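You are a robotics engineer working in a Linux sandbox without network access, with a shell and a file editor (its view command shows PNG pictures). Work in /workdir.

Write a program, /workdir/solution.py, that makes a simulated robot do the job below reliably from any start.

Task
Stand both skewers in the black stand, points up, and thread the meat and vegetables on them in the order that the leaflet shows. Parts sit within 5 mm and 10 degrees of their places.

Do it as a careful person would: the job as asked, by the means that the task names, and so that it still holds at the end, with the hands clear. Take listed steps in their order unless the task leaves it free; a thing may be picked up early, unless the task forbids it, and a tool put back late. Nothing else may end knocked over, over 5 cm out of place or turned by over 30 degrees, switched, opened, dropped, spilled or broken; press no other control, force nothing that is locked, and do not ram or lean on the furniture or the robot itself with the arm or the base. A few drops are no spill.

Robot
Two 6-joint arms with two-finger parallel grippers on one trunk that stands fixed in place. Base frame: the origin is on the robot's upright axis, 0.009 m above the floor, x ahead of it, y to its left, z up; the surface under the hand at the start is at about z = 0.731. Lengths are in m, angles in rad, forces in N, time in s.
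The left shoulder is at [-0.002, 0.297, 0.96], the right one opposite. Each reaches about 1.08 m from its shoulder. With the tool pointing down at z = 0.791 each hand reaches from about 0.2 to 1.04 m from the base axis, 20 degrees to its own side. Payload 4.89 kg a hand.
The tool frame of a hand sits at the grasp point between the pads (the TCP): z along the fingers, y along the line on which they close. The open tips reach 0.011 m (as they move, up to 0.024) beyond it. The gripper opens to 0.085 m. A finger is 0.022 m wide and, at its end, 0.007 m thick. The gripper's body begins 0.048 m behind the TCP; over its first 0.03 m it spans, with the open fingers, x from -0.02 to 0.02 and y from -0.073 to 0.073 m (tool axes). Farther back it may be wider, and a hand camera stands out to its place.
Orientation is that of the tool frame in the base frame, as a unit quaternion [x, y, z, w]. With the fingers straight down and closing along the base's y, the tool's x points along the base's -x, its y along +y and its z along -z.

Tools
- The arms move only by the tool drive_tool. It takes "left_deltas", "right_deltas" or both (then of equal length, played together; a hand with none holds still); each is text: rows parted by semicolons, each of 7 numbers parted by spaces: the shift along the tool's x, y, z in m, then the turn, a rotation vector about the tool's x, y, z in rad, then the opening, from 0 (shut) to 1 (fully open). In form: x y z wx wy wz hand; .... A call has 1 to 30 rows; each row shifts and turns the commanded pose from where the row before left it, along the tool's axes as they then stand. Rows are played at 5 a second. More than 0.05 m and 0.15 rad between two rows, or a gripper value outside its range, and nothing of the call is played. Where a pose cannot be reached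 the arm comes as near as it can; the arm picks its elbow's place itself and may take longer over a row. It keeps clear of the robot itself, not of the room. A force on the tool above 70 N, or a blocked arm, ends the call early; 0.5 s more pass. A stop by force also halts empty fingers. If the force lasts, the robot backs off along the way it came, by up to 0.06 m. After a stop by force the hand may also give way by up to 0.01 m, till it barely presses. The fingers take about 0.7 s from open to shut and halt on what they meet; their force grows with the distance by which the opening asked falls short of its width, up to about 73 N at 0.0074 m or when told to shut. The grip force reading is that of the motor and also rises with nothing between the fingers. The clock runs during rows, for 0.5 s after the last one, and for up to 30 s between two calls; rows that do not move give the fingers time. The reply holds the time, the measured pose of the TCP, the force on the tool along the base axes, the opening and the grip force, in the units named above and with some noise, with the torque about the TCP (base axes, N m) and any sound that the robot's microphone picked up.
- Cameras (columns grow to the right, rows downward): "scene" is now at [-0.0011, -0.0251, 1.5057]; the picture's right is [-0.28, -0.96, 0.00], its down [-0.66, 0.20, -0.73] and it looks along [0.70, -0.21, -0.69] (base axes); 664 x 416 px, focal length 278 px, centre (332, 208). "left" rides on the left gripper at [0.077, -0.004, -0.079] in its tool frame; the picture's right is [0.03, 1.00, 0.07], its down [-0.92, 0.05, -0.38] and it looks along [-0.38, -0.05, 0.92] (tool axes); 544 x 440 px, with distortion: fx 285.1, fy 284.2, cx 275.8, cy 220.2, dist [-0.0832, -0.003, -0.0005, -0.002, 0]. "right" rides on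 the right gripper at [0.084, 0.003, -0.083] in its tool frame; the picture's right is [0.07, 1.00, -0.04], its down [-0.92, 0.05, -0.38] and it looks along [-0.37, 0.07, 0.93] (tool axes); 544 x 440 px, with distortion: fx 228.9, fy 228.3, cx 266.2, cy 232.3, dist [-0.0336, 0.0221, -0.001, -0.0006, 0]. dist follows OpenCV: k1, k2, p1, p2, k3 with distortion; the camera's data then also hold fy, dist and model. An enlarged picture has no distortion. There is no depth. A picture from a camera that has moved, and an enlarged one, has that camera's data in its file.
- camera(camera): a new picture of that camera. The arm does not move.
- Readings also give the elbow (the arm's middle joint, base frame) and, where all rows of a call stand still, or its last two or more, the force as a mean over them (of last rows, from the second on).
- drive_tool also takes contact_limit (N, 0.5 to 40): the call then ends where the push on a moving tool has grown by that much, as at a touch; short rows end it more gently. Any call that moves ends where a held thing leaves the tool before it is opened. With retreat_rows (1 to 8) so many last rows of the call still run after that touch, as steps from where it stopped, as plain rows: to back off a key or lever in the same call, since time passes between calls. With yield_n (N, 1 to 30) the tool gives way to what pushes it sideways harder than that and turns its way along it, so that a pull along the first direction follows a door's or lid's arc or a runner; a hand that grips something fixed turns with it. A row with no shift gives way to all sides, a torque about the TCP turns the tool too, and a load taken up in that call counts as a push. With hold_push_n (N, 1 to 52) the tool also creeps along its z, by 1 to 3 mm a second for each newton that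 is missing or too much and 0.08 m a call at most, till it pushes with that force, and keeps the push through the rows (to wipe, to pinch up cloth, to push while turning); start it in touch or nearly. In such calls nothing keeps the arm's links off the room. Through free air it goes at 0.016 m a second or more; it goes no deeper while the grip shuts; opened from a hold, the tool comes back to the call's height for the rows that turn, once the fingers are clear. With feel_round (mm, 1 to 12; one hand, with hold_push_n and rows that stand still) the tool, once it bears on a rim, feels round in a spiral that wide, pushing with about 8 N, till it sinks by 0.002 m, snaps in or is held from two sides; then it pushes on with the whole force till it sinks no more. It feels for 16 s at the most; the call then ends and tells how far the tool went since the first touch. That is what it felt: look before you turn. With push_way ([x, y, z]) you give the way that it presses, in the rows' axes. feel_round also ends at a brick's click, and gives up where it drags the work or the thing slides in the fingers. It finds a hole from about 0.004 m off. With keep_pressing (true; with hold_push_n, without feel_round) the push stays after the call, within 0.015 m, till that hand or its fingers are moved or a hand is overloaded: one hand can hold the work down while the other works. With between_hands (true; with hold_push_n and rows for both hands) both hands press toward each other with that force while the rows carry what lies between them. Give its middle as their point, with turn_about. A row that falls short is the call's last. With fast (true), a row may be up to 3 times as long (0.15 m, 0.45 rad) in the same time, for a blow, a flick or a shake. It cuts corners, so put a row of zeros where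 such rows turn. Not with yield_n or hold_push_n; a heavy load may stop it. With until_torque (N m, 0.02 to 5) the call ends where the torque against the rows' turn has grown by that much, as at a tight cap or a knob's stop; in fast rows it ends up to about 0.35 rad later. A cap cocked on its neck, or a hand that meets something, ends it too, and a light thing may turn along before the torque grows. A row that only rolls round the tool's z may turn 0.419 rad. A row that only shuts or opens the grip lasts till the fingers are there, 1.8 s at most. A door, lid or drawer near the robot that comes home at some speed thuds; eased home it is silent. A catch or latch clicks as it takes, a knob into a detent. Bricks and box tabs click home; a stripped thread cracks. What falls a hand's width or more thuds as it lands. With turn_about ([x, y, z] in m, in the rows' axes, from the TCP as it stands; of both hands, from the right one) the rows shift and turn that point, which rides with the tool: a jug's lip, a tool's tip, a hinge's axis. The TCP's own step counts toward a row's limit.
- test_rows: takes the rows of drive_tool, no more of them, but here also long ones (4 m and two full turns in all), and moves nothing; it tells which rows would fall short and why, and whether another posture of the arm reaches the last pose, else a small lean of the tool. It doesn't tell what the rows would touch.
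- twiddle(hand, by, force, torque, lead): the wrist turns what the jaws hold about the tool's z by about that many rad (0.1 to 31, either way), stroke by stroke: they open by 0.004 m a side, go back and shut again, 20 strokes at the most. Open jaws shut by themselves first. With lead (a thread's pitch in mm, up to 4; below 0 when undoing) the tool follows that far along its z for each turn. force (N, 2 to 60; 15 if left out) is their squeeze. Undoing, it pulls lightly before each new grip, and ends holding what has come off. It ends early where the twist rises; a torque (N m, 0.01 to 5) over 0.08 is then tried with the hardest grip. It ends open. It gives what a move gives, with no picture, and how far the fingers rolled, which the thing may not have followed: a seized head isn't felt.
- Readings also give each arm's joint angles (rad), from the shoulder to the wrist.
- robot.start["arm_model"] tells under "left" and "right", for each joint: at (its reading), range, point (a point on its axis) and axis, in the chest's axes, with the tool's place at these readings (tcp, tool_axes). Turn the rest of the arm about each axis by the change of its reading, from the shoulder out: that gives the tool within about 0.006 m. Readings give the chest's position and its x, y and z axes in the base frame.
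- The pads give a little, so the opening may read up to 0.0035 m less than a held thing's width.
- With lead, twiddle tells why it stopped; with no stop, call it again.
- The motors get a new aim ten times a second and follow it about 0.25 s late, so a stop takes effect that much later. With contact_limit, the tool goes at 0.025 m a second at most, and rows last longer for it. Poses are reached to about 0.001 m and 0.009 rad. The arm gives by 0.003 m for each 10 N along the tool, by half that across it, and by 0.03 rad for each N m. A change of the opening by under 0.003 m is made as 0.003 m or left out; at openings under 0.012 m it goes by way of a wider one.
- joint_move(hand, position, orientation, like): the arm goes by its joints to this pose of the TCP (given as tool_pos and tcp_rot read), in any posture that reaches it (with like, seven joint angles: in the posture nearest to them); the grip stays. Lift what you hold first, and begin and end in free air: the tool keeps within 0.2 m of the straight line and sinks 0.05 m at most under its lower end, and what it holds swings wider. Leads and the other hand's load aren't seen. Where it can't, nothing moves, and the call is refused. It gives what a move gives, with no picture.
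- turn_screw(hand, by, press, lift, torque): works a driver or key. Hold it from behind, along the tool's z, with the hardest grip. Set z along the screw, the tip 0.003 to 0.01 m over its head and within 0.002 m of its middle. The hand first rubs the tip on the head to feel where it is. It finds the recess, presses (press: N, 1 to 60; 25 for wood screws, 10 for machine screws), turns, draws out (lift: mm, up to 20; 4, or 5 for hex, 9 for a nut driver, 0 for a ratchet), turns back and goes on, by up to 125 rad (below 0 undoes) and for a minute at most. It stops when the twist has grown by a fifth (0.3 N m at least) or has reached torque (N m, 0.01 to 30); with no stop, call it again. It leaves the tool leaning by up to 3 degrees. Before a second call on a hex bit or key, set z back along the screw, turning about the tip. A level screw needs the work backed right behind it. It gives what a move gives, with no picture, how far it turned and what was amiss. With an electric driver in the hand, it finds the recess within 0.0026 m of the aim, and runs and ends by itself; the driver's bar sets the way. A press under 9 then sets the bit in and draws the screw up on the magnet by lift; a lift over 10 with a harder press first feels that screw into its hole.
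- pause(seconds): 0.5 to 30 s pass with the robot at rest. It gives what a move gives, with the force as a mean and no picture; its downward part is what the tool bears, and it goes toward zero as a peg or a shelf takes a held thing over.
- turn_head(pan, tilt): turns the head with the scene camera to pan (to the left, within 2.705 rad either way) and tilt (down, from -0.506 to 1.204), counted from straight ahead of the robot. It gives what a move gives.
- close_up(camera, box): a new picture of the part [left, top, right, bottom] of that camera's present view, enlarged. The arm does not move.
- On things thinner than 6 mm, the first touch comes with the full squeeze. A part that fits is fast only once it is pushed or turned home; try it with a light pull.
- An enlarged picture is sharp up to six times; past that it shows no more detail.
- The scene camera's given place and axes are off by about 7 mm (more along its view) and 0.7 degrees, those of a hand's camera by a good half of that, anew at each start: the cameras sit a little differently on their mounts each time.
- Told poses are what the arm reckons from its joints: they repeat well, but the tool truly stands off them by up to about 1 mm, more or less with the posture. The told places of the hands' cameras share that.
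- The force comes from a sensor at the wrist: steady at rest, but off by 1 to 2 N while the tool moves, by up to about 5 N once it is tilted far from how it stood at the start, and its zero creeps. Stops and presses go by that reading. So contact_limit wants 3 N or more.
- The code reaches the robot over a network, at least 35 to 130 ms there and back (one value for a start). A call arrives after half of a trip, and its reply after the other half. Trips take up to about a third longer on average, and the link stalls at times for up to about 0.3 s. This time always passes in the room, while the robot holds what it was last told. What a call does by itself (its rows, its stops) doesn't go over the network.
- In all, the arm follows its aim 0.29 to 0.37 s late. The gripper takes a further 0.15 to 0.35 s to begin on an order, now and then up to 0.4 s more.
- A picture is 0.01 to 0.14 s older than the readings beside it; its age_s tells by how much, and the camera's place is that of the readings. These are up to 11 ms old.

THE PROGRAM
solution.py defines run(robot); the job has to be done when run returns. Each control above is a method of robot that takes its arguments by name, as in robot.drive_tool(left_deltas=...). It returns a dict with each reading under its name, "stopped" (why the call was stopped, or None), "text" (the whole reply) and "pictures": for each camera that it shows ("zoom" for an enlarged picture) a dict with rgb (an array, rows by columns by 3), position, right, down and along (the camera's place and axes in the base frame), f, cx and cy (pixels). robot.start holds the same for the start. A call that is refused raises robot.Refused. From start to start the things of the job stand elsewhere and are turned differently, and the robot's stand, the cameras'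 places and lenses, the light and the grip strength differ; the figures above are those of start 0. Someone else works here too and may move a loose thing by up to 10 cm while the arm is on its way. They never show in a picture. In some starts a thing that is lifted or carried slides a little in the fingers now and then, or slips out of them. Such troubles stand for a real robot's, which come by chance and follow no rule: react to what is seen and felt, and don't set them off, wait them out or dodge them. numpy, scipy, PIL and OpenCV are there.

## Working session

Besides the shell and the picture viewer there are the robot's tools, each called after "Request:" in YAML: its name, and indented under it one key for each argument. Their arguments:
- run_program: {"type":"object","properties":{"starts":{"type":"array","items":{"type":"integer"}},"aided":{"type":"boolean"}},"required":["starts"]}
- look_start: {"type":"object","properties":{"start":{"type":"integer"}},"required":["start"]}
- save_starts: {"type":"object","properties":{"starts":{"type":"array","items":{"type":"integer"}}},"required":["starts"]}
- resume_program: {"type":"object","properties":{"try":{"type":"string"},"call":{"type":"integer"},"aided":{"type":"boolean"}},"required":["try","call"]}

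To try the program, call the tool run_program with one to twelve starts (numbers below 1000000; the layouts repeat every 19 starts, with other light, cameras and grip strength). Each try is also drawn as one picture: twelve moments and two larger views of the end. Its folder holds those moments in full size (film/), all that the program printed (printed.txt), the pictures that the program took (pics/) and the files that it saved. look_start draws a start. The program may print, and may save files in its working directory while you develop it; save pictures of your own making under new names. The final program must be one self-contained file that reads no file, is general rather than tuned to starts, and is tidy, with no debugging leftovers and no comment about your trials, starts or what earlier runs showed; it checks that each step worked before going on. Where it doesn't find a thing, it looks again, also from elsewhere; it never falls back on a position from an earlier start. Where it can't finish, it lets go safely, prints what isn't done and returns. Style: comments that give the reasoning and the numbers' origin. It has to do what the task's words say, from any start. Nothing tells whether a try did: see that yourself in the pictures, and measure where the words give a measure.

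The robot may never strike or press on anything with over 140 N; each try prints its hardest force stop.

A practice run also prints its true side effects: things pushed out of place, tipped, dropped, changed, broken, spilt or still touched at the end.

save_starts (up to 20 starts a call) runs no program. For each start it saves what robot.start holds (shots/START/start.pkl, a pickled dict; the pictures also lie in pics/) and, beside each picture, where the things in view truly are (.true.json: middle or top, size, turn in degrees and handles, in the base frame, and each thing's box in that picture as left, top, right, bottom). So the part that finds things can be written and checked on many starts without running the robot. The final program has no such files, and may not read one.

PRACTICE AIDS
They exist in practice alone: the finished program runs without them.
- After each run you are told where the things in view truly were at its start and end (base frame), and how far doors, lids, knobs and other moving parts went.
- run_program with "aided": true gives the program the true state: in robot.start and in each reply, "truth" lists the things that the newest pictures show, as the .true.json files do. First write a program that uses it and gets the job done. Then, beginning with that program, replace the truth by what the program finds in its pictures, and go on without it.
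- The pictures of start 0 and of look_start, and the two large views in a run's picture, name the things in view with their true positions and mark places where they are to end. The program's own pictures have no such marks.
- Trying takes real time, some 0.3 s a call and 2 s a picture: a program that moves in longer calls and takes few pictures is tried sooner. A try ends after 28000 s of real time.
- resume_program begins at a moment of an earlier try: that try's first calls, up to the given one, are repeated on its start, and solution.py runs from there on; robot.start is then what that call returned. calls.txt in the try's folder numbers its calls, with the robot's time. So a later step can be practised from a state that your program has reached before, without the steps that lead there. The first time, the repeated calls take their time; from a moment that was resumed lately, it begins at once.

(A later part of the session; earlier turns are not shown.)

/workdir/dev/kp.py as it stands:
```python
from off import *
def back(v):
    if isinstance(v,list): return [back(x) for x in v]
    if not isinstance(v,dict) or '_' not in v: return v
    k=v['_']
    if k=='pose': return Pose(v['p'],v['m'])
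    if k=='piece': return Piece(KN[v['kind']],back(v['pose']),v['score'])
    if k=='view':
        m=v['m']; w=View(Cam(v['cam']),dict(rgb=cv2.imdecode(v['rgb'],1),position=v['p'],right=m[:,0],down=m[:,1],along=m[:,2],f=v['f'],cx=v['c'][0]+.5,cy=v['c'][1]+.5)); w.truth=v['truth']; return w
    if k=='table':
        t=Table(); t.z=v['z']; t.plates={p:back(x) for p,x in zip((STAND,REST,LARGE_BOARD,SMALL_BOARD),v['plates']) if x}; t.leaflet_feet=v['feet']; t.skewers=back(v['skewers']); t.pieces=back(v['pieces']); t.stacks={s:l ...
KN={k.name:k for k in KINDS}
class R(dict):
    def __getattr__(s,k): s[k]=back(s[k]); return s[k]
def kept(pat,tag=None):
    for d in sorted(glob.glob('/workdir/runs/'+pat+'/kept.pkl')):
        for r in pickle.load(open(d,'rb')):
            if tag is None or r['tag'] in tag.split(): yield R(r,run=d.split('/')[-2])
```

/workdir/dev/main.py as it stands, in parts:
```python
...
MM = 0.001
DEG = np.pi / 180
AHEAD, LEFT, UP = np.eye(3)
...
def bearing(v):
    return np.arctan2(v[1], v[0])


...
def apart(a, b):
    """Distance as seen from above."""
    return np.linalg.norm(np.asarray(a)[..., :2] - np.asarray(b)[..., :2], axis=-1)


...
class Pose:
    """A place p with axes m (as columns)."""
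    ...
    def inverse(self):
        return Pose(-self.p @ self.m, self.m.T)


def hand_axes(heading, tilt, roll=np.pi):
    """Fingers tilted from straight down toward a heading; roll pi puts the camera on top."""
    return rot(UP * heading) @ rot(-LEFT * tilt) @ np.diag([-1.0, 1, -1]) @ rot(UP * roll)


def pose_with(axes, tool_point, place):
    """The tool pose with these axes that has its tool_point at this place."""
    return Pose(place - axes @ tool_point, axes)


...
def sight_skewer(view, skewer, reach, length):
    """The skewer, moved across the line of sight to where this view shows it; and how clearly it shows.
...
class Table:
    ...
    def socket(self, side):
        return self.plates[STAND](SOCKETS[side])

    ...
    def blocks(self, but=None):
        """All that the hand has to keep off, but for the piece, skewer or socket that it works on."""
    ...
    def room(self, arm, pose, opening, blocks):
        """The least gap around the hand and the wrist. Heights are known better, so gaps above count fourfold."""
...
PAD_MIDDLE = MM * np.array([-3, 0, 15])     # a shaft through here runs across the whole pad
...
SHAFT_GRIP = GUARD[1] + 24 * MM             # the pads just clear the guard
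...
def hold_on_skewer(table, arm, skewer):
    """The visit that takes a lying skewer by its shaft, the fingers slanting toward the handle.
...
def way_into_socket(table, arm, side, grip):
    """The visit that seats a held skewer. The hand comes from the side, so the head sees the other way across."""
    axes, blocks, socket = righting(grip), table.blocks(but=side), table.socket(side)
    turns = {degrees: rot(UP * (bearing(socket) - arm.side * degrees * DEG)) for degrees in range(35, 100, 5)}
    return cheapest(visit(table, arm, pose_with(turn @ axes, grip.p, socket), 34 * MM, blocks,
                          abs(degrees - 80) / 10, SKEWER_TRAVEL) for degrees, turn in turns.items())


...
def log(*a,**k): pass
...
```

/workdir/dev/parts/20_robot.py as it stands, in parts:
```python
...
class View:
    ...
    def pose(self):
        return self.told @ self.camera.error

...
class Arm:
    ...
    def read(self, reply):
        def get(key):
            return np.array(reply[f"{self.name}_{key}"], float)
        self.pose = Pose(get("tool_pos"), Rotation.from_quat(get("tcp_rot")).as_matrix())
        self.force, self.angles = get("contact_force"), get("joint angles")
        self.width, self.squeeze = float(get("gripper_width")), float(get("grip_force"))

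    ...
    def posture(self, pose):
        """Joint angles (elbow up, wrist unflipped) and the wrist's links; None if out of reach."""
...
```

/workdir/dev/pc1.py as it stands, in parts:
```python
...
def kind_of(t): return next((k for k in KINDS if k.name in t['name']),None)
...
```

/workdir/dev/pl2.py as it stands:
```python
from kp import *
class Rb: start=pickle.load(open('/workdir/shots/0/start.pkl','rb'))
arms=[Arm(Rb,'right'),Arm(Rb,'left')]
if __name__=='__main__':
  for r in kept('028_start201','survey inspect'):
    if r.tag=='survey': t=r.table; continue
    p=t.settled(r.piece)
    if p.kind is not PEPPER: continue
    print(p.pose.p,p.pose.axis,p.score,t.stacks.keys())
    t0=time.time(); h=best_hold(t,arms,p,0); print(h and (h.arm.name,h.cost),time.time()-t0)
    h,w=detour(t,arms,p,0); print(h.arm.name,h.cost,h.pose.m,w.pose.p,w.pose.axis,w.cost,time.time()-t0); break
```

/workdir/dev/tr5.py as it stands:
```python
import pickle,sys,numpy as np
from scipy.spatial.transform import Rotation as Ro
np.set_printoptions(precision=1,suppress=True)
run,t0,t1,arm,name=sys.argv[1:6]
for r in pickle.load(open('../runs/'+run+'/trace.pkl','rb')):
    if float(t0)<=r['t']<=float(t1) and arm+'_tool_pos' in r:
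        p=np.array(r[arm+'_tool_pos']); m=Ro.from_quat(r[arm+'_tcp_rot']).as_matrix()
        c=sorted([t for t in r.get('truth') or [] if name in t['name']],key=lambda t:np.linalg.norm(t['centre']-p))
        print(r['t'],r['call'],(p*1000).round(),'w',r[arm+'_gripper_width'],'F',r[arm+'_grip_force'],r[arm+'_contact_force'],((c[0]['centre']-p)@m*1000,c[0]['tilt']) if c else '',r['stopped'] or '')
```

View /workdir/tmp/a.png

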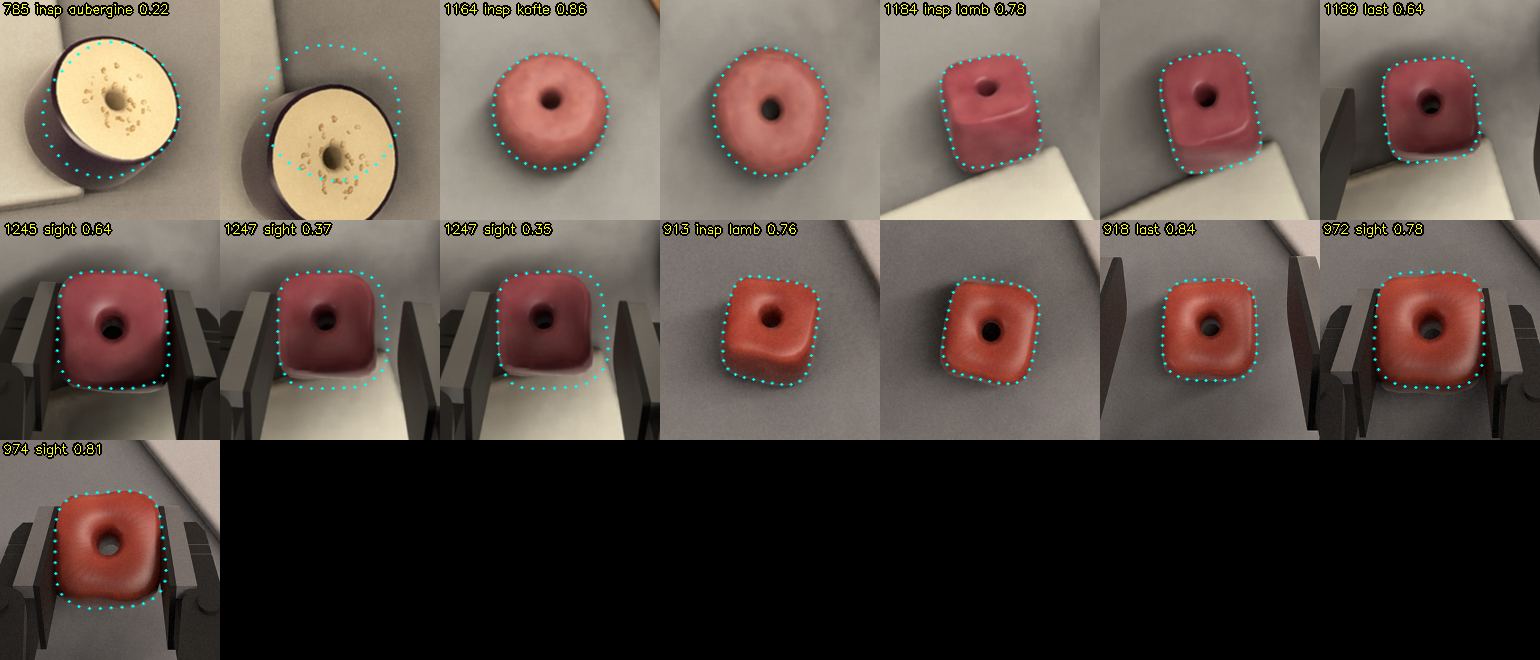

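```bash
cd /workdir/dev && cat > s1.py <<'E'
from kp import *
from pl2 import arms
import re
for d in sorted(glob.glob('../runs/03[45]*')):
    run=d.split('/')[-1]; P=[];N=[]
    for r in kept(run,'survey'):
        t=r.table;v=r.stack
        for side in (0,1):
            s=t.socket(side); on=[x for x in v.truth if apart(x['centre'],s)<.01]
            if not any(kind_of(x) for x in on) and not t.stacks.get(side): (P if on or side in t.stacks else N).append(sight_skewer(v,Pose(s),4*MM,.19)[1])
    L=open(d+'/log.txt').read().split('\n'); out=[]
    for i,l in enumerate(L):
        if ' held [' in l:
            e=lambda s:(re.findall(r'err \[(.*?)\]',s)+['nan nan'])[0].split()[0]
            hd=[x for x in L[:i] if 'stand by scene' in x][-1]; hn=[x for x in L[:i] if 'stand by' in x and 'scene' not in x][-1]
            out.append('sk %s head %s hand %s c%s;'%(e(l),e(hd),e(hn),L[i-1].split()[-1][:4]))
    print(run[-3:],'P %.2f N %.2f'%(min(P),max(N)),*out[:1],*out[-1:])
for r in kept('035_start302','survey'):
    if abs(r.t-380.1)<1:
        t=r.table; s=t.skewers[0]
        for a in arms:
            axes = hand_axes(bearing(-s.axis), 45 * DEG); pose=pose_with(axes,PAD_MIDDLE,s(UP*SHAFT_GRIP)); h=hold_on_skewer(t,a,s)
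            print(a.name,a.posture(pose) and (a.posture(pose)[0],t.room(a,pose,.024,t.blocks(but=s))),h and h.cost,h and way_into_socket(t,a,1,h.pose.inverse()@s))
        print([(p.kind.name,p.pose.p,round(p.score,2)) for p in t.pieces if p.score>.42 and -.35<p.pose.p[1]<0])
E
python s1.py; grep -v "  pinch\|  feel" ../runs/035_start310/log.txt | awk '$1>=970 && $1<=1075' | grep "sight\|hand" | cut -c1-100; python tr5.py 035_start303 704 722 left lamb;  python tr5.py 035_start309 133 142 right steel
```

```text
106 P 0.78 N 0.04 sk 0.7 head 0.6 hand -0.2 c0.86; sk 0.4 head 0.6 hand -0.1 c0.80;
201 P 0.73 N 0.04 sk -0.1 head 0.2 hand -0.7 c0.80; sk -0.1 head 0.1 hand -0.2 c0.71;
300 P 0.49 N 0.03 sk -0.1 head 0.1 hand -0.2 c0.84; sk -0.3 head 0.2 hand 0. c0.59;
301 P 0.60 N 0.05 sk -1.3 head 0.9 hand -0.1 c0.85; sk -0. head 0.7 hand 0.4 c0.87;
302 P 0.71 N 0.04 sk 0.1 head 0.4 hand -0. c0.88; sk 0.1 head -0. hand -0.9 c0.61;
303 P 0.52 N 0.06 sk -0.2 head -0.2 hand 0.5 c0.61; sk 0.3 head -0.2 hand 0.2 c0.30;
304 P 0.78 N 0.06 sk -0.4 head -0.5 hand -1.4 c0.79; sk -0.3 head -0.6 hand -0.8 c0.95;
305 P 0.67 N 0.14 sk 1. head -1.9 hand -0.2 c0.63; sk 1.1 head -1.9 hand 0.2 c0.96;
307 P 0.64 N 0.11 sk -0. head -0.8 hand 0. c0.62; sk 0.3 head -0.7 hand 0.3 c0.86;
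308 P 0.63 N 0.07 sk 0.8 head 1.1 hand 0.2 c0.82; sk 0.2 head 1. hand 0.5 c0.68;
309 P 0.52 N 0.16 sk -0.1 head 1.6 hand 0.6 c0.90; sk 0.4 head 1.7 hand 0. c0.62;
310 P 0.65 N 0.07 sk -0.1 head -0.5 hand 0.3 c0.97; sk 0.5 head -0.6 hand 0.1 c0.66;
311 P 0.70 N 0.09 sk 0.1 head 0.7 hand -0.1 c0.79; sk -0.2 head 0.7 hand 0.1 c0.90;
313 P 0.85 N 0.12 sk nan head nan hand nan c0.93; sk 0.9 head 1.6 hand 0.7 c0.81;
right (array([-0.  ,  0.78,  0.  ,  1.71,  2.46,  0.79,  1.52]), np.float64(-0.011)) None None
left None None None
[('lamb', array([ 0.89, -0.02,  0.75]), np.float64(0.79)), ('kofte', array([ 0.89, -0.02,  0.75]), np.float64(0.87)), ('lamb', array([ 0.88, -0.02,  0.75]), np.float64(0.8)), ('kofte', array([ 0.88, -0.02,  0.75]), np.float64(0.65)), ('lamb', array([ 0.89, -0.02,  0.75]), np.float64(0.78)), ('tomato', array([ 0.63, -0.3 ,  0.75]), np.float64(0.94)), ('kofte', array([ 0.89, -0.02,  0.75]), np.float64(0.86)), ('lamb', array([ 0.88, -0.02,  0.75]), np.float64(0.77)), ('tomato', array([ 0.63, -0.3 ,  0.75]), np.float64(0.93)), ('kofte', array([ 0.88, -0.02,  0.75]), np.float64(0.67)), ('tomato', array([ 0.63, -0.3 ,  0.75]), np.float64(0.95)), ('tomato', array([ 0.63, -0.3 ,  0.75]), np.float64(0.8)), ('tomato', array([ 0.63, -0.3 ,  0.75]), np.float64(0.51)), ('tomato', array([ 0.63, -0.3 ,  0.75]), np.float64(0.46)), ('lamb', array([ 0.89, -0.02,  0.75]), np.float64(0.69)), ('tomato', array([ 0.63, -0.3 ,  0.75]), np.float64(0.77)), ('kofte', array([ 0.89, -0.02,  0.75]), np.float64(0.84)), ('lamb', array([ 0.89, -0.02,  0.75]), np.float64(0.65)), ('tomato', array([ 0.63, -0.3 ,  0.75]), np.float64(0.63)), ('aubergine', array([ 0.67, -0.18,  0.76]), np.float64(0.49)), ('kofte', array([ 0.89, -0.03,  0.75]), np.float64(0.78)), ('lamb', array([ 0.89, -0.02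,  0.75]), np.float64(0.57)), ('kofte', array([ 0.89, -0.02,  0.75]), np.float64(0.84)), ('lamb', array([ 0.89, -0.02,  0.75]), np.float64(0.51)), ('kofte', array([ 0.89, -0.03,  0.75]), np.float64(0.51)), ('lamb', array([ 0.89, -0.02,  0.75]), np.float64(0.63)), ('kofte', array([ 0.89, -0.02,  0.75]), np.float64(0.77)), ('lamb', array([ 0.89, -0.02,  0.75]), np.float64(0.58)), ('kofte', array([ 0.89, -0.02,  0.75]), np.float64(0.46)), ('kofte', array([ 0.67, -0.12,  0.76]), np.float64(0.48)), ('lamb', array([ 0.89, -0.02,  0.75]), np.float64(0.45)), ('kofte', array([ 0.89, -0.02,  0.75]), np.float64(0.82)), ('aubergine', array([ 0.74, -0.04,  0.76]), np.float64(0.47)), ('lamb', array([ 0.89, -0.02,  0.75]), np.float64(0.63)), ('kofte', array([ 0.89, -0.02,  0.75]), np.float64(0.93)), ('lamb', array([ 0.89, -0.02,  0.75]), np.float64(0.6)), ('kofte', array([ 0.89, -0.02,  0.75]), np.float64(0.92)), ('lamb', array([ 0.89, -0.02,  0.75]), np.float64(0.55)), ('kofte', array([ 0.89, -0.02,  0.75]), np.float64(0.85)), ('lamb', array([ 0.89, -0.02,  0.75]), np.float64(0.5)), ('aubergine', array([ 0.75, -0.04,  0.76]), np.float64(0.45)), ('kofte', array([ 0.89, -0.02,  0.75]), np.float64(0.66))]
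 972.2   sight 0.781 [ 1.9  0.5 -4.3] 
 974.5   sight 0.807 [-0.22  -0.537  0.593] 
 974.5 in hand [-2.1 -0.   4.9] -5.85 2.3 | err [-2.7  2.   4.7] tilt 0
1064.7   sight 0.789 [ 1.7  0.5 -4.2] 
1066.9   sight 0.801 [-0.112 -0.02   0.675] 
1066.9 in hand [-1.8 -0.   4.8] -5.17 2.3 | err [-2.5  1.5  4.6] tilt 0
705.2 drive_tool [ 400.  550. 1100.] w 0.0853 F 0.1 [-0.1, 0.7, 0.1] (array([-372.7, -426.9,  349.9]), 0) 
707.7 drive_tool [ 400.  550. 1100.] w 0.0853 F 0.1 [0.1, 1.2, 0.3] (array([-372.7, -426.9,  349.9]), 0) 
710.6 drive_tool [ 400.  550. 1100.] w 0.0853 F 0.1 [0.1, 0.9, 0.5] (array([-372.7, -426.9,  349.9]), 0) 
715.8 drive_tool [ 400.  550. 1100.] w 0.0853 F 0.1 [-0.6, 0.7, -0.3] (array([-373.3, -426.9,  349.2]), 0) stopped in row 23 (right hand): the force on the tool changed by as much as was asked; the commanded pose now lies on the row's line, as far along as the tool got
720.1 drive_tool [ 400.  550. 1100.] w 0.0853 F 0.2 [-1.3, 0.6, -0.2] (array([-372.8, -426.9,  349.9]), 0) 
134.9 drive_tool [658. -88. 772.] w 0.005 F 67.4 [-0.7, 0.6, 2.1] (array([-22.3,  -0.2,  -4.3]), 90) 
136.7 drive_tool [658. -88. 812.] w 0.005 F 67.7 [-1.2, 0.7, -0.2] (array([-22.3,  -0. ,  -4.4]), 90) 
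138.4 drive_tool [658. -88. 923.] w 0.0 F 55.4 [-1.2, 0.1, 0.6] (array([-128.4,   -0.2,  103.4]), 90) stopped in row 6 (right hand): the held thing left the tool; the commanded pose is now the measured one
141.3 drive_tool [ 658.  -89. 1130.] w 0.0 F 55.9 [-0.7, 0.9, 0.8] (array([-274.3,    0.1,  249.8]), 90) 
```

```bash
cd /workdir; ls dev dev/parts; wc -l dev/parts/*
```

```text
dev:
__pycache__
af1.py
af2.py
build.py
cal.pkl
cal1.py
cal2.py
cal3.py
cmp.py
col.py
d1.py
d2.py
d3.py
data.py
des.py
fb1.py
gp.py
gp2.py
gp3.py
gp4.py
gp5.py
gp6.py
ih1.py
ih2.py
ih3.py
kp.py
lf.py
lib0.py
lib1.py
main.py
mt.py
off.py
parts
parts_ctx3
parts_ctx4
parts_ctx6
pc1.py
pc2.py
pc3.py
pl1.py
pl2.py
plot.py
rs.py
rv1.py
s1.py
sk1.py
sk2.py
sk3.py
sk4.py
sk9.py
skc.pkl
st1.py
st2.py
sub.py
sv1.py
sv2.py
sv3.py
t1.py
t2.py
tr1.py
tr2.py
tr3.py
tr4.py
tr5.py
v1.py
v2.py
v3.py
v4.py
wrap.py

dev/parts:
10_geometry.py
15_things.py
20_robot.py
30_calib.py
40_fit.py
50_find.py
60_table.py
70_plan.py
75_look.py
78_held.py
80_cook.py
   87 dev/parts/10_geometry.py
   72 dev/parts/15_things.py
  234 dev/parts/20_robot.py
   61 dev/parts/30_calib.py
   99 dev/parts/40_fit.py
  208 dev/parts/50_find.py
  165 dev/parts/60_table.py
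  162 dev/parts/70_plan.py
  134 dev/parts/75_look.py
   52 dev/parts/78_held.py
  291 dev/parts/80_cook.py
 1565 total
```

```bash
cd /workdir/dev/parts; cat 10_geometry.py 15_things.py 20_robot.py
```

```text
import collections
import contextlib
import functools
import itertools
from dataclasses import dataclass, field

import cv2
import numpy as np
from scipy.spatial.transform import Rotation

MM = 0.001
DEG = np.pi / 180
AHEAD, LEFT, UP = np.eye(3)


# ---------------------------------------------------------------- geometry

def unit(v):
    return v / (np.linalg.norm(v, axis=-1, keepdims=True) + 1e-12)


def rot(vector):
    return Rotation.from_rotvec(vector).as_matrix()


def bearing(v):
    return np.arctan2(v[1], v[0])


def level(angle):
    """The level unit vector with this bearing."""
    return np.array([np.cos(angle), np.sin(angle), 0.0])


def angle_between(a, b):
    return np.arccos(np.clip(unit(a) @ unit(b), -1, 1))


def turn_onto(a, b):
    """The shortest turn that takes direction a to direction b."""
    return rot(unit(np.cross(a, b)) * angle_between(a, b))


def at_height(point, z):
    return np.array([point[0], point[1], z])


def apart(a, b):
    """Distance as seen from above."""
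    return np.linalg.norm(np.asarray(a)[..., :2] - np.asarray(b)[..., :2], axis=-1)


@dataclass(eq=False)
class Pose:
    """A place p with axes m (as columns)."""
    p: np.ndarray
    m: np.ndarray = field(default_factory=lambda: np.eye(3))

    def __call__(self, points):
        return np.asarray(points) @ self.m.T + self.p

    def __matmul__(self, other):
        return Pose(self(other.p), self.m @ other.m)

    def __add__(self, shift):
        return Pose(self.p + shift, self.m)

    @property
    def axis(self):
        return self.m[:, 2]

    def inverse(self):
        return Pose(-self.p @ self.m, self.m.T)


def hand_axes(heading, tilt, roll=np.pi):
    """Fingers tilted from straight down toward a heading; roll pi puts the camera on top."""
    return rot(UP * heading) @ rot(-LEFT * tilt) @ np.diag([-1.0, 1, -1]) @ rot(UP * roll)


def pose_with(axes, tool_point, place):
    """The tool pose with these axes that has its tool_point at this place."""
    return Pose(place - axes @ tool_point, axes)


class Setback(Exception):
    """A step did not work; looking again and repeating it may."""
# ---------------------------------------------------------------- the things of the job

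def lump(width, height, rounding, squareness=2.0):
    """Points on a solid about z (sizes in mm) with rounded rims; squareness 2 makes it round."""
    turn, rim = np.linspace(0, 2 * np.pi, 40, endpoint=False), np.linspace(0, np.pi / 2, 7)
    ring = np.column_stack([np.cos(turn), np.sin(turn), 0 * turn])
    ring /= np.linalg.norm(ring, squareness, axis=1, keepdims=True)
    return MM * np.vstack([ring * (width / 2 - rounding * (1 - np.cos(a)))
                           + side * UP * (height / 2 - rounding * (1 - np.sin(a))) for a in rim for side in (-1, 1)])


# Weights for red, green and blue. Those of a hue sum to zero, so grey in any light gives zero.
REDNESS = np.array([1, -0.5, -0.5])
GREENNESS = np.array([-0.5, 1, -0.5])
YELLOWNESS = np.array([0.8, 0.2, -1])
DARKNESS = -np.ones(3) / 3


@dataclass(eq=False)
class Kind:
    """A kind of food. Each piece is alike above and below, with a 7 mm bore along its z."""
    name: str
    shape: np.ndarray
    girth: float          # the opening at which the pads first feel it, across its flats
    tint: np.ndarray      # scaled so that the skin stands out from the table by about 1
    hue: tuple            # range of the skin's hue in degrees, red being 0
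    saturation: tuple     # range of its chroma over the sum of red, green and blue
    square: bool = False

    @property
    def height(self):
        return np.ptp(self.shape[:, 2])

    @property
    def radius(self):
        return apart(self.shape, UP).max()


ONION = Kind("onion", lump(37.8, 16, 2), 38.3 * MM, REDNESS / 0.17, (-46, -3), (0.03, 0.22))
LAMB = Kind("lamb", lump(32.4, 28, 5, 4.1), 32.5 * MM, REDNESS / 0.3, (-14, 15), (0.17, 0.33), square=True)
PEPPER = Kind("pepper", lump(31.3, 20, 2.7, 2.6), 31.5 * MM, GREENNESS / 0.2, (68, 120), (0.1, 0.35), square=True)
TOMATO = Kind("tomato", lump(39.8, 32, 14.5), 36.2 * MM, REDNESS / 0.6, (-16, 24), (0.37, 1))
AUBERGINE = Kind("aubergine", lump(45.3, 26, 1.7), 45.5 * MM, DARKNESS / 0.7 + YELLOWNESS / 0.3, (-180, 180), (0, 0.13))
KOFTE = Kind("kofte", lump(41.5, 24, 9), 39.8 * MM, REDNESS / 0.3, (1, 26), (0.12, 0.27))
KINDS = (ONION, LAMB, PEPPER, TOMATO, AUBERGINE, KOFTE)

# The leaflet's order from the guard up: the lamb shish on the left, the aubergine kebab on the right.
RECIPES = ((ONION, LAMB, PEPPER, LAMB, TOMATO), (AUBERGINE, KOFTE, AUBERGINE, KOFTE, TOMATO))


class Plate:
    """A flat thing with rounded corners (sizes in mm), its long side along y, its origin on the table."""

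    def __init__(self, length, width, corner, low, high, tint):
        self.corner, self.top, self.tint = corner * MM, high * MM, tint
        self.core = MM * np.array([width / 2 - corner, length / 2 - corner])
        arc = np.array([self.corner * level(angle) + [*self.core, 0] for angle in np.linspace(0, np.pi / 2, 10)])
        self.shape = np.vstack([arc * [x, y, 0] + UP * z * MM for x in (-1, 1) for y in (-1, 1) for z in (low, high)])


STAND = Plate(220, 110, 41, 3, 14, DARKNESS / 0.6)
REST = Plate(175, 100, 1, 0, 6, YELLOWNESS / 0.4)
LARGE_BOARD = Plate(268.5, 178.5, 1, 9, 10, -DARKNESS / 0.4)
SMALL_BOARD = Plate(198.5, 178.5, 1, 9, 10, -DARKNESS / 0.4)

# A skewer's z runs toward its point, from the shoulder on which it seats. Parts: from, to, radius.
TANG, HANDLE, GUARD, SHAFT = MM * np.array([[-26, 0, 4], [0, 32, 7.5], [32, 35, 16.5], [35, 198, 2.25]])
SKEWER_ON_REST = 27 * MM
SIDES = (0, 1)  # left and right
SOCKETS = MM * np.array([[0, 55, 36], [0, -55, 36]])  # their mouths in the stand's frame

WITHIN_REACH = ((0.5, 1.12), (-1.0, 0.6))  # x and y of the table that a tilted hand can work on
# ---------------------------------------------------------------- cameras and arms

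def camera_pose(picture):
    axes = np.column_stack([picture["right"], picture["down"], picture["along"]])
    return Pose(np.array(picture["position"], float), axes)


class View:
    """An enlarged picture. These have no distortion, so a pinhole model is exact."""

    def __init__(self, camera, picture):
        self.camera = camera
        self.rgb = np.ascontiguousarray(picture["rgb"], np.uint8)
        self.told = camera_pose(picture)
        self.f = picture["f"]
        # The camera's data count from the picture's corner, arrays from a pixel's middle.
        self.centre = np.array([picture["cx"], picture["cy"]]) - 0.5

    @property
    def pose(self):
        return self.told @ self.camera.error

    def pixels(self, points):
        local = self.pose.inverse()(points)
        return local[..., :2] / np.maximum(local[..., 2:], 0.01) * self.f + self.centre

    def rays(self, pixels):
        xy = (np.asarray(pixels, float) - self.centre) / self.f
        return unit(np.concatenate([xy, np.ones_like(xy[..., :1])], -1)) @ self.pose.m.T

    def on_level(self, pixels, z):
        eye, rays = self.pose.p, self.rays(pixels)
        return eye + rays * (z - eye[2]) / rays[..., 2:]

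    def scale(self, point):
        """Pixels per metre at this point."""
        return self.f / max(self.pose.inverse()(point)[2], 0.01)

    def shows(self, pixels, margin=0):
        size = np.array(self.rgb.shape[1::-1])
        return ((pixels >= margin) & (pixels < size - 1 - margin)).all(-1)

    def colours(self):
        """The picture divided by its commonest near-grey, so that the table is about (1, 1, 1)."""
        rgb = cv2.GaussianBlur(self.rgb.astype(np.float32), (0, 0), 0.7)
        some = rgb[::4, ::4].reshape(-1, 3)
        light = some.mean(1)
        grey = (np.ptp(some, axis=1) < 0.36 * light) & (light > 0.55 * np.percentile(light, 75)) & (some.max(1) < 250)
        if grey.sum() < 200:
            return rgb / max(np.median(light), 1)
        return rgb / (np.median(some[grey] / light[grey, None], 0) * np.median(light[grey]))

    def sight(self, tint):
        """This view, and an image that tells how much of a tint each pixel has."""
        return self, self.colours @ np.float32(tint)


class Camera:
    def __init__(self, robot, name, arm=None):
        self.robot, self.name, self.arm = robot, name, arm
        picture = robot.start["pictures"][name]
        self.size = np.array(picture["rgb"].shape[1::-1], float)
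        self.f, self.centre = picture["f"], np.array([picture["cx"], picture["cy"]])
        self.mount = self.carrier().inverse() @ camera_pose(picture)
        self.error = Pose(np.zeros(3))

    def carrier(self):
        return self.arm.pose if self.arm else Pose(np.zeros(3))

    def look(self, point, radius):
        """A picture enlarged so far that it just holds a ball of this radius."""
        local = (self.carrier() @ self.mount @ self.error).inverse()(point)
        depth = max(local[2], 0.01)
        half_rows = self.f * radius * np.linalg.norm(local) / depth ** 2
        half = self.size * np.clip(half_rows / self.size[1], 1 / 12, 1 / 2)  # sharp up to 6 times
        middle = np.clip(local[:2] / depth * self.f + self.centre, half, self.size - half)
        box = [float(v) for v in (*(middle - half), *(middle + half))]
        view = View(self, self.robot.close_up(camera=self.name, box=box)["pictures"]["zoom"])
        if not self.arm:
            self.mount = view.told  # the head may have turned
        return view


class Arm:
    # Link lengths, from the joint axes in robot.start["arm_model"].
    SIDESTEP, UPPER, FORE, CRANK, HAND = 0.134, 0.425, 0.392, 0.100, 0.242
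    FULLY_OPEN = 0.085
    TOUCH = 0.4  # N; the least grip force that stands out from the reading's noise

    def __init__(self, robot, name):
        self.robot, self.name = robot, name
        self.side = 1 if name == "left" else -1
        self.model = robot.start["arm_model"][name]
        self.base = np.add(robot.start["chest position"], self.model["point"][0])
        self.ranges = np.array(self.model["range"])
        self.read(robot.start)
        self.aim, self.opening = self.pose, self.width
        self.strength = None  # the grip force of the shut jaws, once it is measured
        self.camera = Camera(robot, name, self)

    def read(self, reply):
        def get(key):
            return np.array(reply[f"{self.name}_{key}"], float)
        self.pose = Pose(get("tool_pos"), Rotation.from_quat(get("tcp_rot")).as_matrix())
        self.force, self.angles = get("contact_force"), get("joint angles")
        self.width, self.squeeze = float(get("gripper_width")), float(get("grip_force"))

    def inward(self, place):
        return unit(at_height(self.base - place, 0))

    def posture(self, pose):
        """Joint angles (elbow up, wrist unflipped) and the wrist's links; None if out of reach."""
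        z = pose.axis
        wrist = pose.p - self.HAND * z
        reach = apart(wrist, self.base)
        if reach < 0.2:
            return None
        swivel = bearing(wrist - self.base) + self.side * np.arcsin(self.SIDESTEP / reach)
        out = level(swivel)
        across = np.cross(UP, out)
        crank = unit(np.cross(z, across))
        bend = wrist - self.CRANK * crank
        far, high = (bend - self.base) @ out, (bend - self.base)[2]
        cosine = (far ** 2 + high ** 2 - self.UPPER ** 2 - self.FORE ** 2) / (2 * self.UPPER * self.FORE)
        if abs(cosine) > 0.97:  # a nearly straight elbow follows rows badly
            return None
        elbow = np.arccos(cosine)
        shoulder = np.arctan2(far, high) - np.arctan2(self.FORE * np.sin(elbow), self.UPPER + self.FORE * cosine)
        roll = np.arctan2(np.cross(crank, pose.m[:, 0]) @ z, -crank @ pose.m[:, 0])
        angles = np.array([-self.side * swivel, shoulder, 0.0, elbow,
                           shoulder + elbow + np.arctan2(crank[2], crank @ out),
                           np.arccos(-self.side * z @ across), self.side * roll])
        margin = np.minimum(angles - self.ranges[:, 0], self.ranges[:, 1] - angles)
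        if np.delete(margin, 2).min() < 0.03:  # the third reading is a fixed joint
            return None
        forearm_end = self.base + far * out + high * UP
        forearm = np.sin(shoulder + elbow) * out + np.cos(shoulder + elbow) * UP
        return angles, [wrist, bend, forearm_end, forearm_end - 0.2 * forearm]

    def reaches(self, *poses):
        """Whether all these poses can be had in turn without the wrist unwinding."""
        postures = [self.posture(pose) for pose in poses]
        return all(postures) and np.ptp([angles[6] for angles, _ in postures]) < 2

    def swing(self, pose, splits=3):
        """Go by the joints; both ends have to be in free air."""
        posture = self.posture(pose)
        if not posture:
            raise Setback(f"a place is out of the {self.name} arm's reach")
        try:
            reply = self.robot.joint_move(hand=self.name, position=pose.p.tolist(), like=posture[0].tolist(),
                                          orientation=Rotation.from_matrix(pose.m).as_quat().tolist())
        except self.robot.Refused as refusal:
            log('refused', splits, refusal)  #dbg
            if not splits:
                raise Setback(f"a move was refused: {refusal}") from None
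            # A wide turn of the wrist would let the tool sink too far, half of it does not.
            changes = (self.angles + posture[0]) / 2 - self.model["at"]
            turn = functools.reduce(np.matmul, rot(changes[:, None] * self.model["axis"]))
            self.swing(Pose((self.pose.p + pose.p) / 2, turn @ np.transpose(self.model["tool_axes"])), splits - 1)
            self.swing(pose, splits - 1)
            return
        self.read(reply)
        self.aim = self.pose if reply["stopped"] else pose
        if reply["stopped"]:
            raise Setback(reply["stopped"])

    def drive(self, pose, step=0.04, rest=0, **guards):
        """Go straight in rows of at most this step, then stand for some; tells why it stopped early."""
        shift = pose.p - self.aim.p
        turn = Rotation.from_matrix(self.aim.m.T @ pose.m).as_rotvec()
        count = int(np.ceil(max(np.linalg.norm(shift) / step, np.linalg.norm(turn) / 0.12, 1)))
        grip = np.clip(self.opening / self.FULLY_OPEN, 0, 1)
        rows = [[*(shift / count @ self.aim.m @ rot(turn * i / count)), *(turn / count), grip] for i in range(count)]
        rows += [[0] * 6 + [grip]] * rest
        for first in range(0, len(rows), 30):
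            text = ";".join(" ".join(f"{v:.6f}" for v in row) for row in rows[first:first + 30])
            reply = self.robot.drive_tool(**{f"{self.name}_deltas": text}, **guards)
            self.read(reply)
            if reply["stopped"] or "out of reach" in reply["text"]:
                self.aim = self.pose  # after a stop, rows count from where the tool stands
                return reply["stopped"] or f"a place is out of the {self.name} arm's reach"
        self.aim = pose
        return None

    def move(self, pose, **how):
        """Drive where nothing should be in the way."""
        stopped = self.drive(pose, **how)
        if stopped:
            raise Setback(stopped)

    def jaws(self, opening, rest=4):
        self.opening = opening
        return self.drive(self.aim, rest=rest)  # the gripper may begin 0.75 s late

    def feel(self, limit=TOUCH):
        """The grip force. One reading is off by 0.3 N, so more are taken while their mean is near the limit."""
        readings = [self.squeeze]
        while len(readings) < 8 and np.mean(readings) > 0.15:
            self.read(self.robot.pause(seconds=0.5))
            readings.append(self.squeeze)
            if abs(np.mean(readings) - limit) > 2 * 0.3 / np.sqrt(len(readings)):
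                break
        log('  feel', readings)  #dbg
        return np.mean(readings)

    def lower(self, pose, step=2 * MM):
        """Go on till the hand is there or touches; tells how far short it ended."""
        self.drive(pose, step=step, contact_limit=3.5)  # just above the 3 N that the sensor's drift asks for
        return np.linalg.norm(self.aim.p - pose.p)

    def pinch(self, width, firmness):
        """Close on soft food by feel.

        A millimetre under its width the jaws press with 20 N and crush it. Short of that their force
        grows to about a twentieth of their strength, so half of this is safe; it is some five times
        a piece's weight. The opening shrinks by tenths, and as the jaws take no step under 3 mm,
        each try begins from farther out.
        """
        opening, wanted = width + 1.3 * MM, firmness * (self.TOUCH + self.strength / 36)
        while opening > width - 4 * MM:
            self.jaws(opening, rest=0)
            squeeze = self.feel(wanted)
            log('  pinch', (opening - width) / MM, (self.width - width) / MM, squeeze)  #dbg
            if squeeze >= wanted:
                log('pinched', (opening - width) / MM, (self.width - width) / MM, squeeze)  #dbg
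                return
            if squeeze < self.TOUCH:
                opening -= 0.12 * MM
            else:  # a very soft piece never pushes back with the whole force
                opening, wanted = opening - 0.03 * MM, wanted * 0.985
            self.jaws(width + 8 * MM, rest=0)
        raise Setback("the fingers closed on nothing")
```

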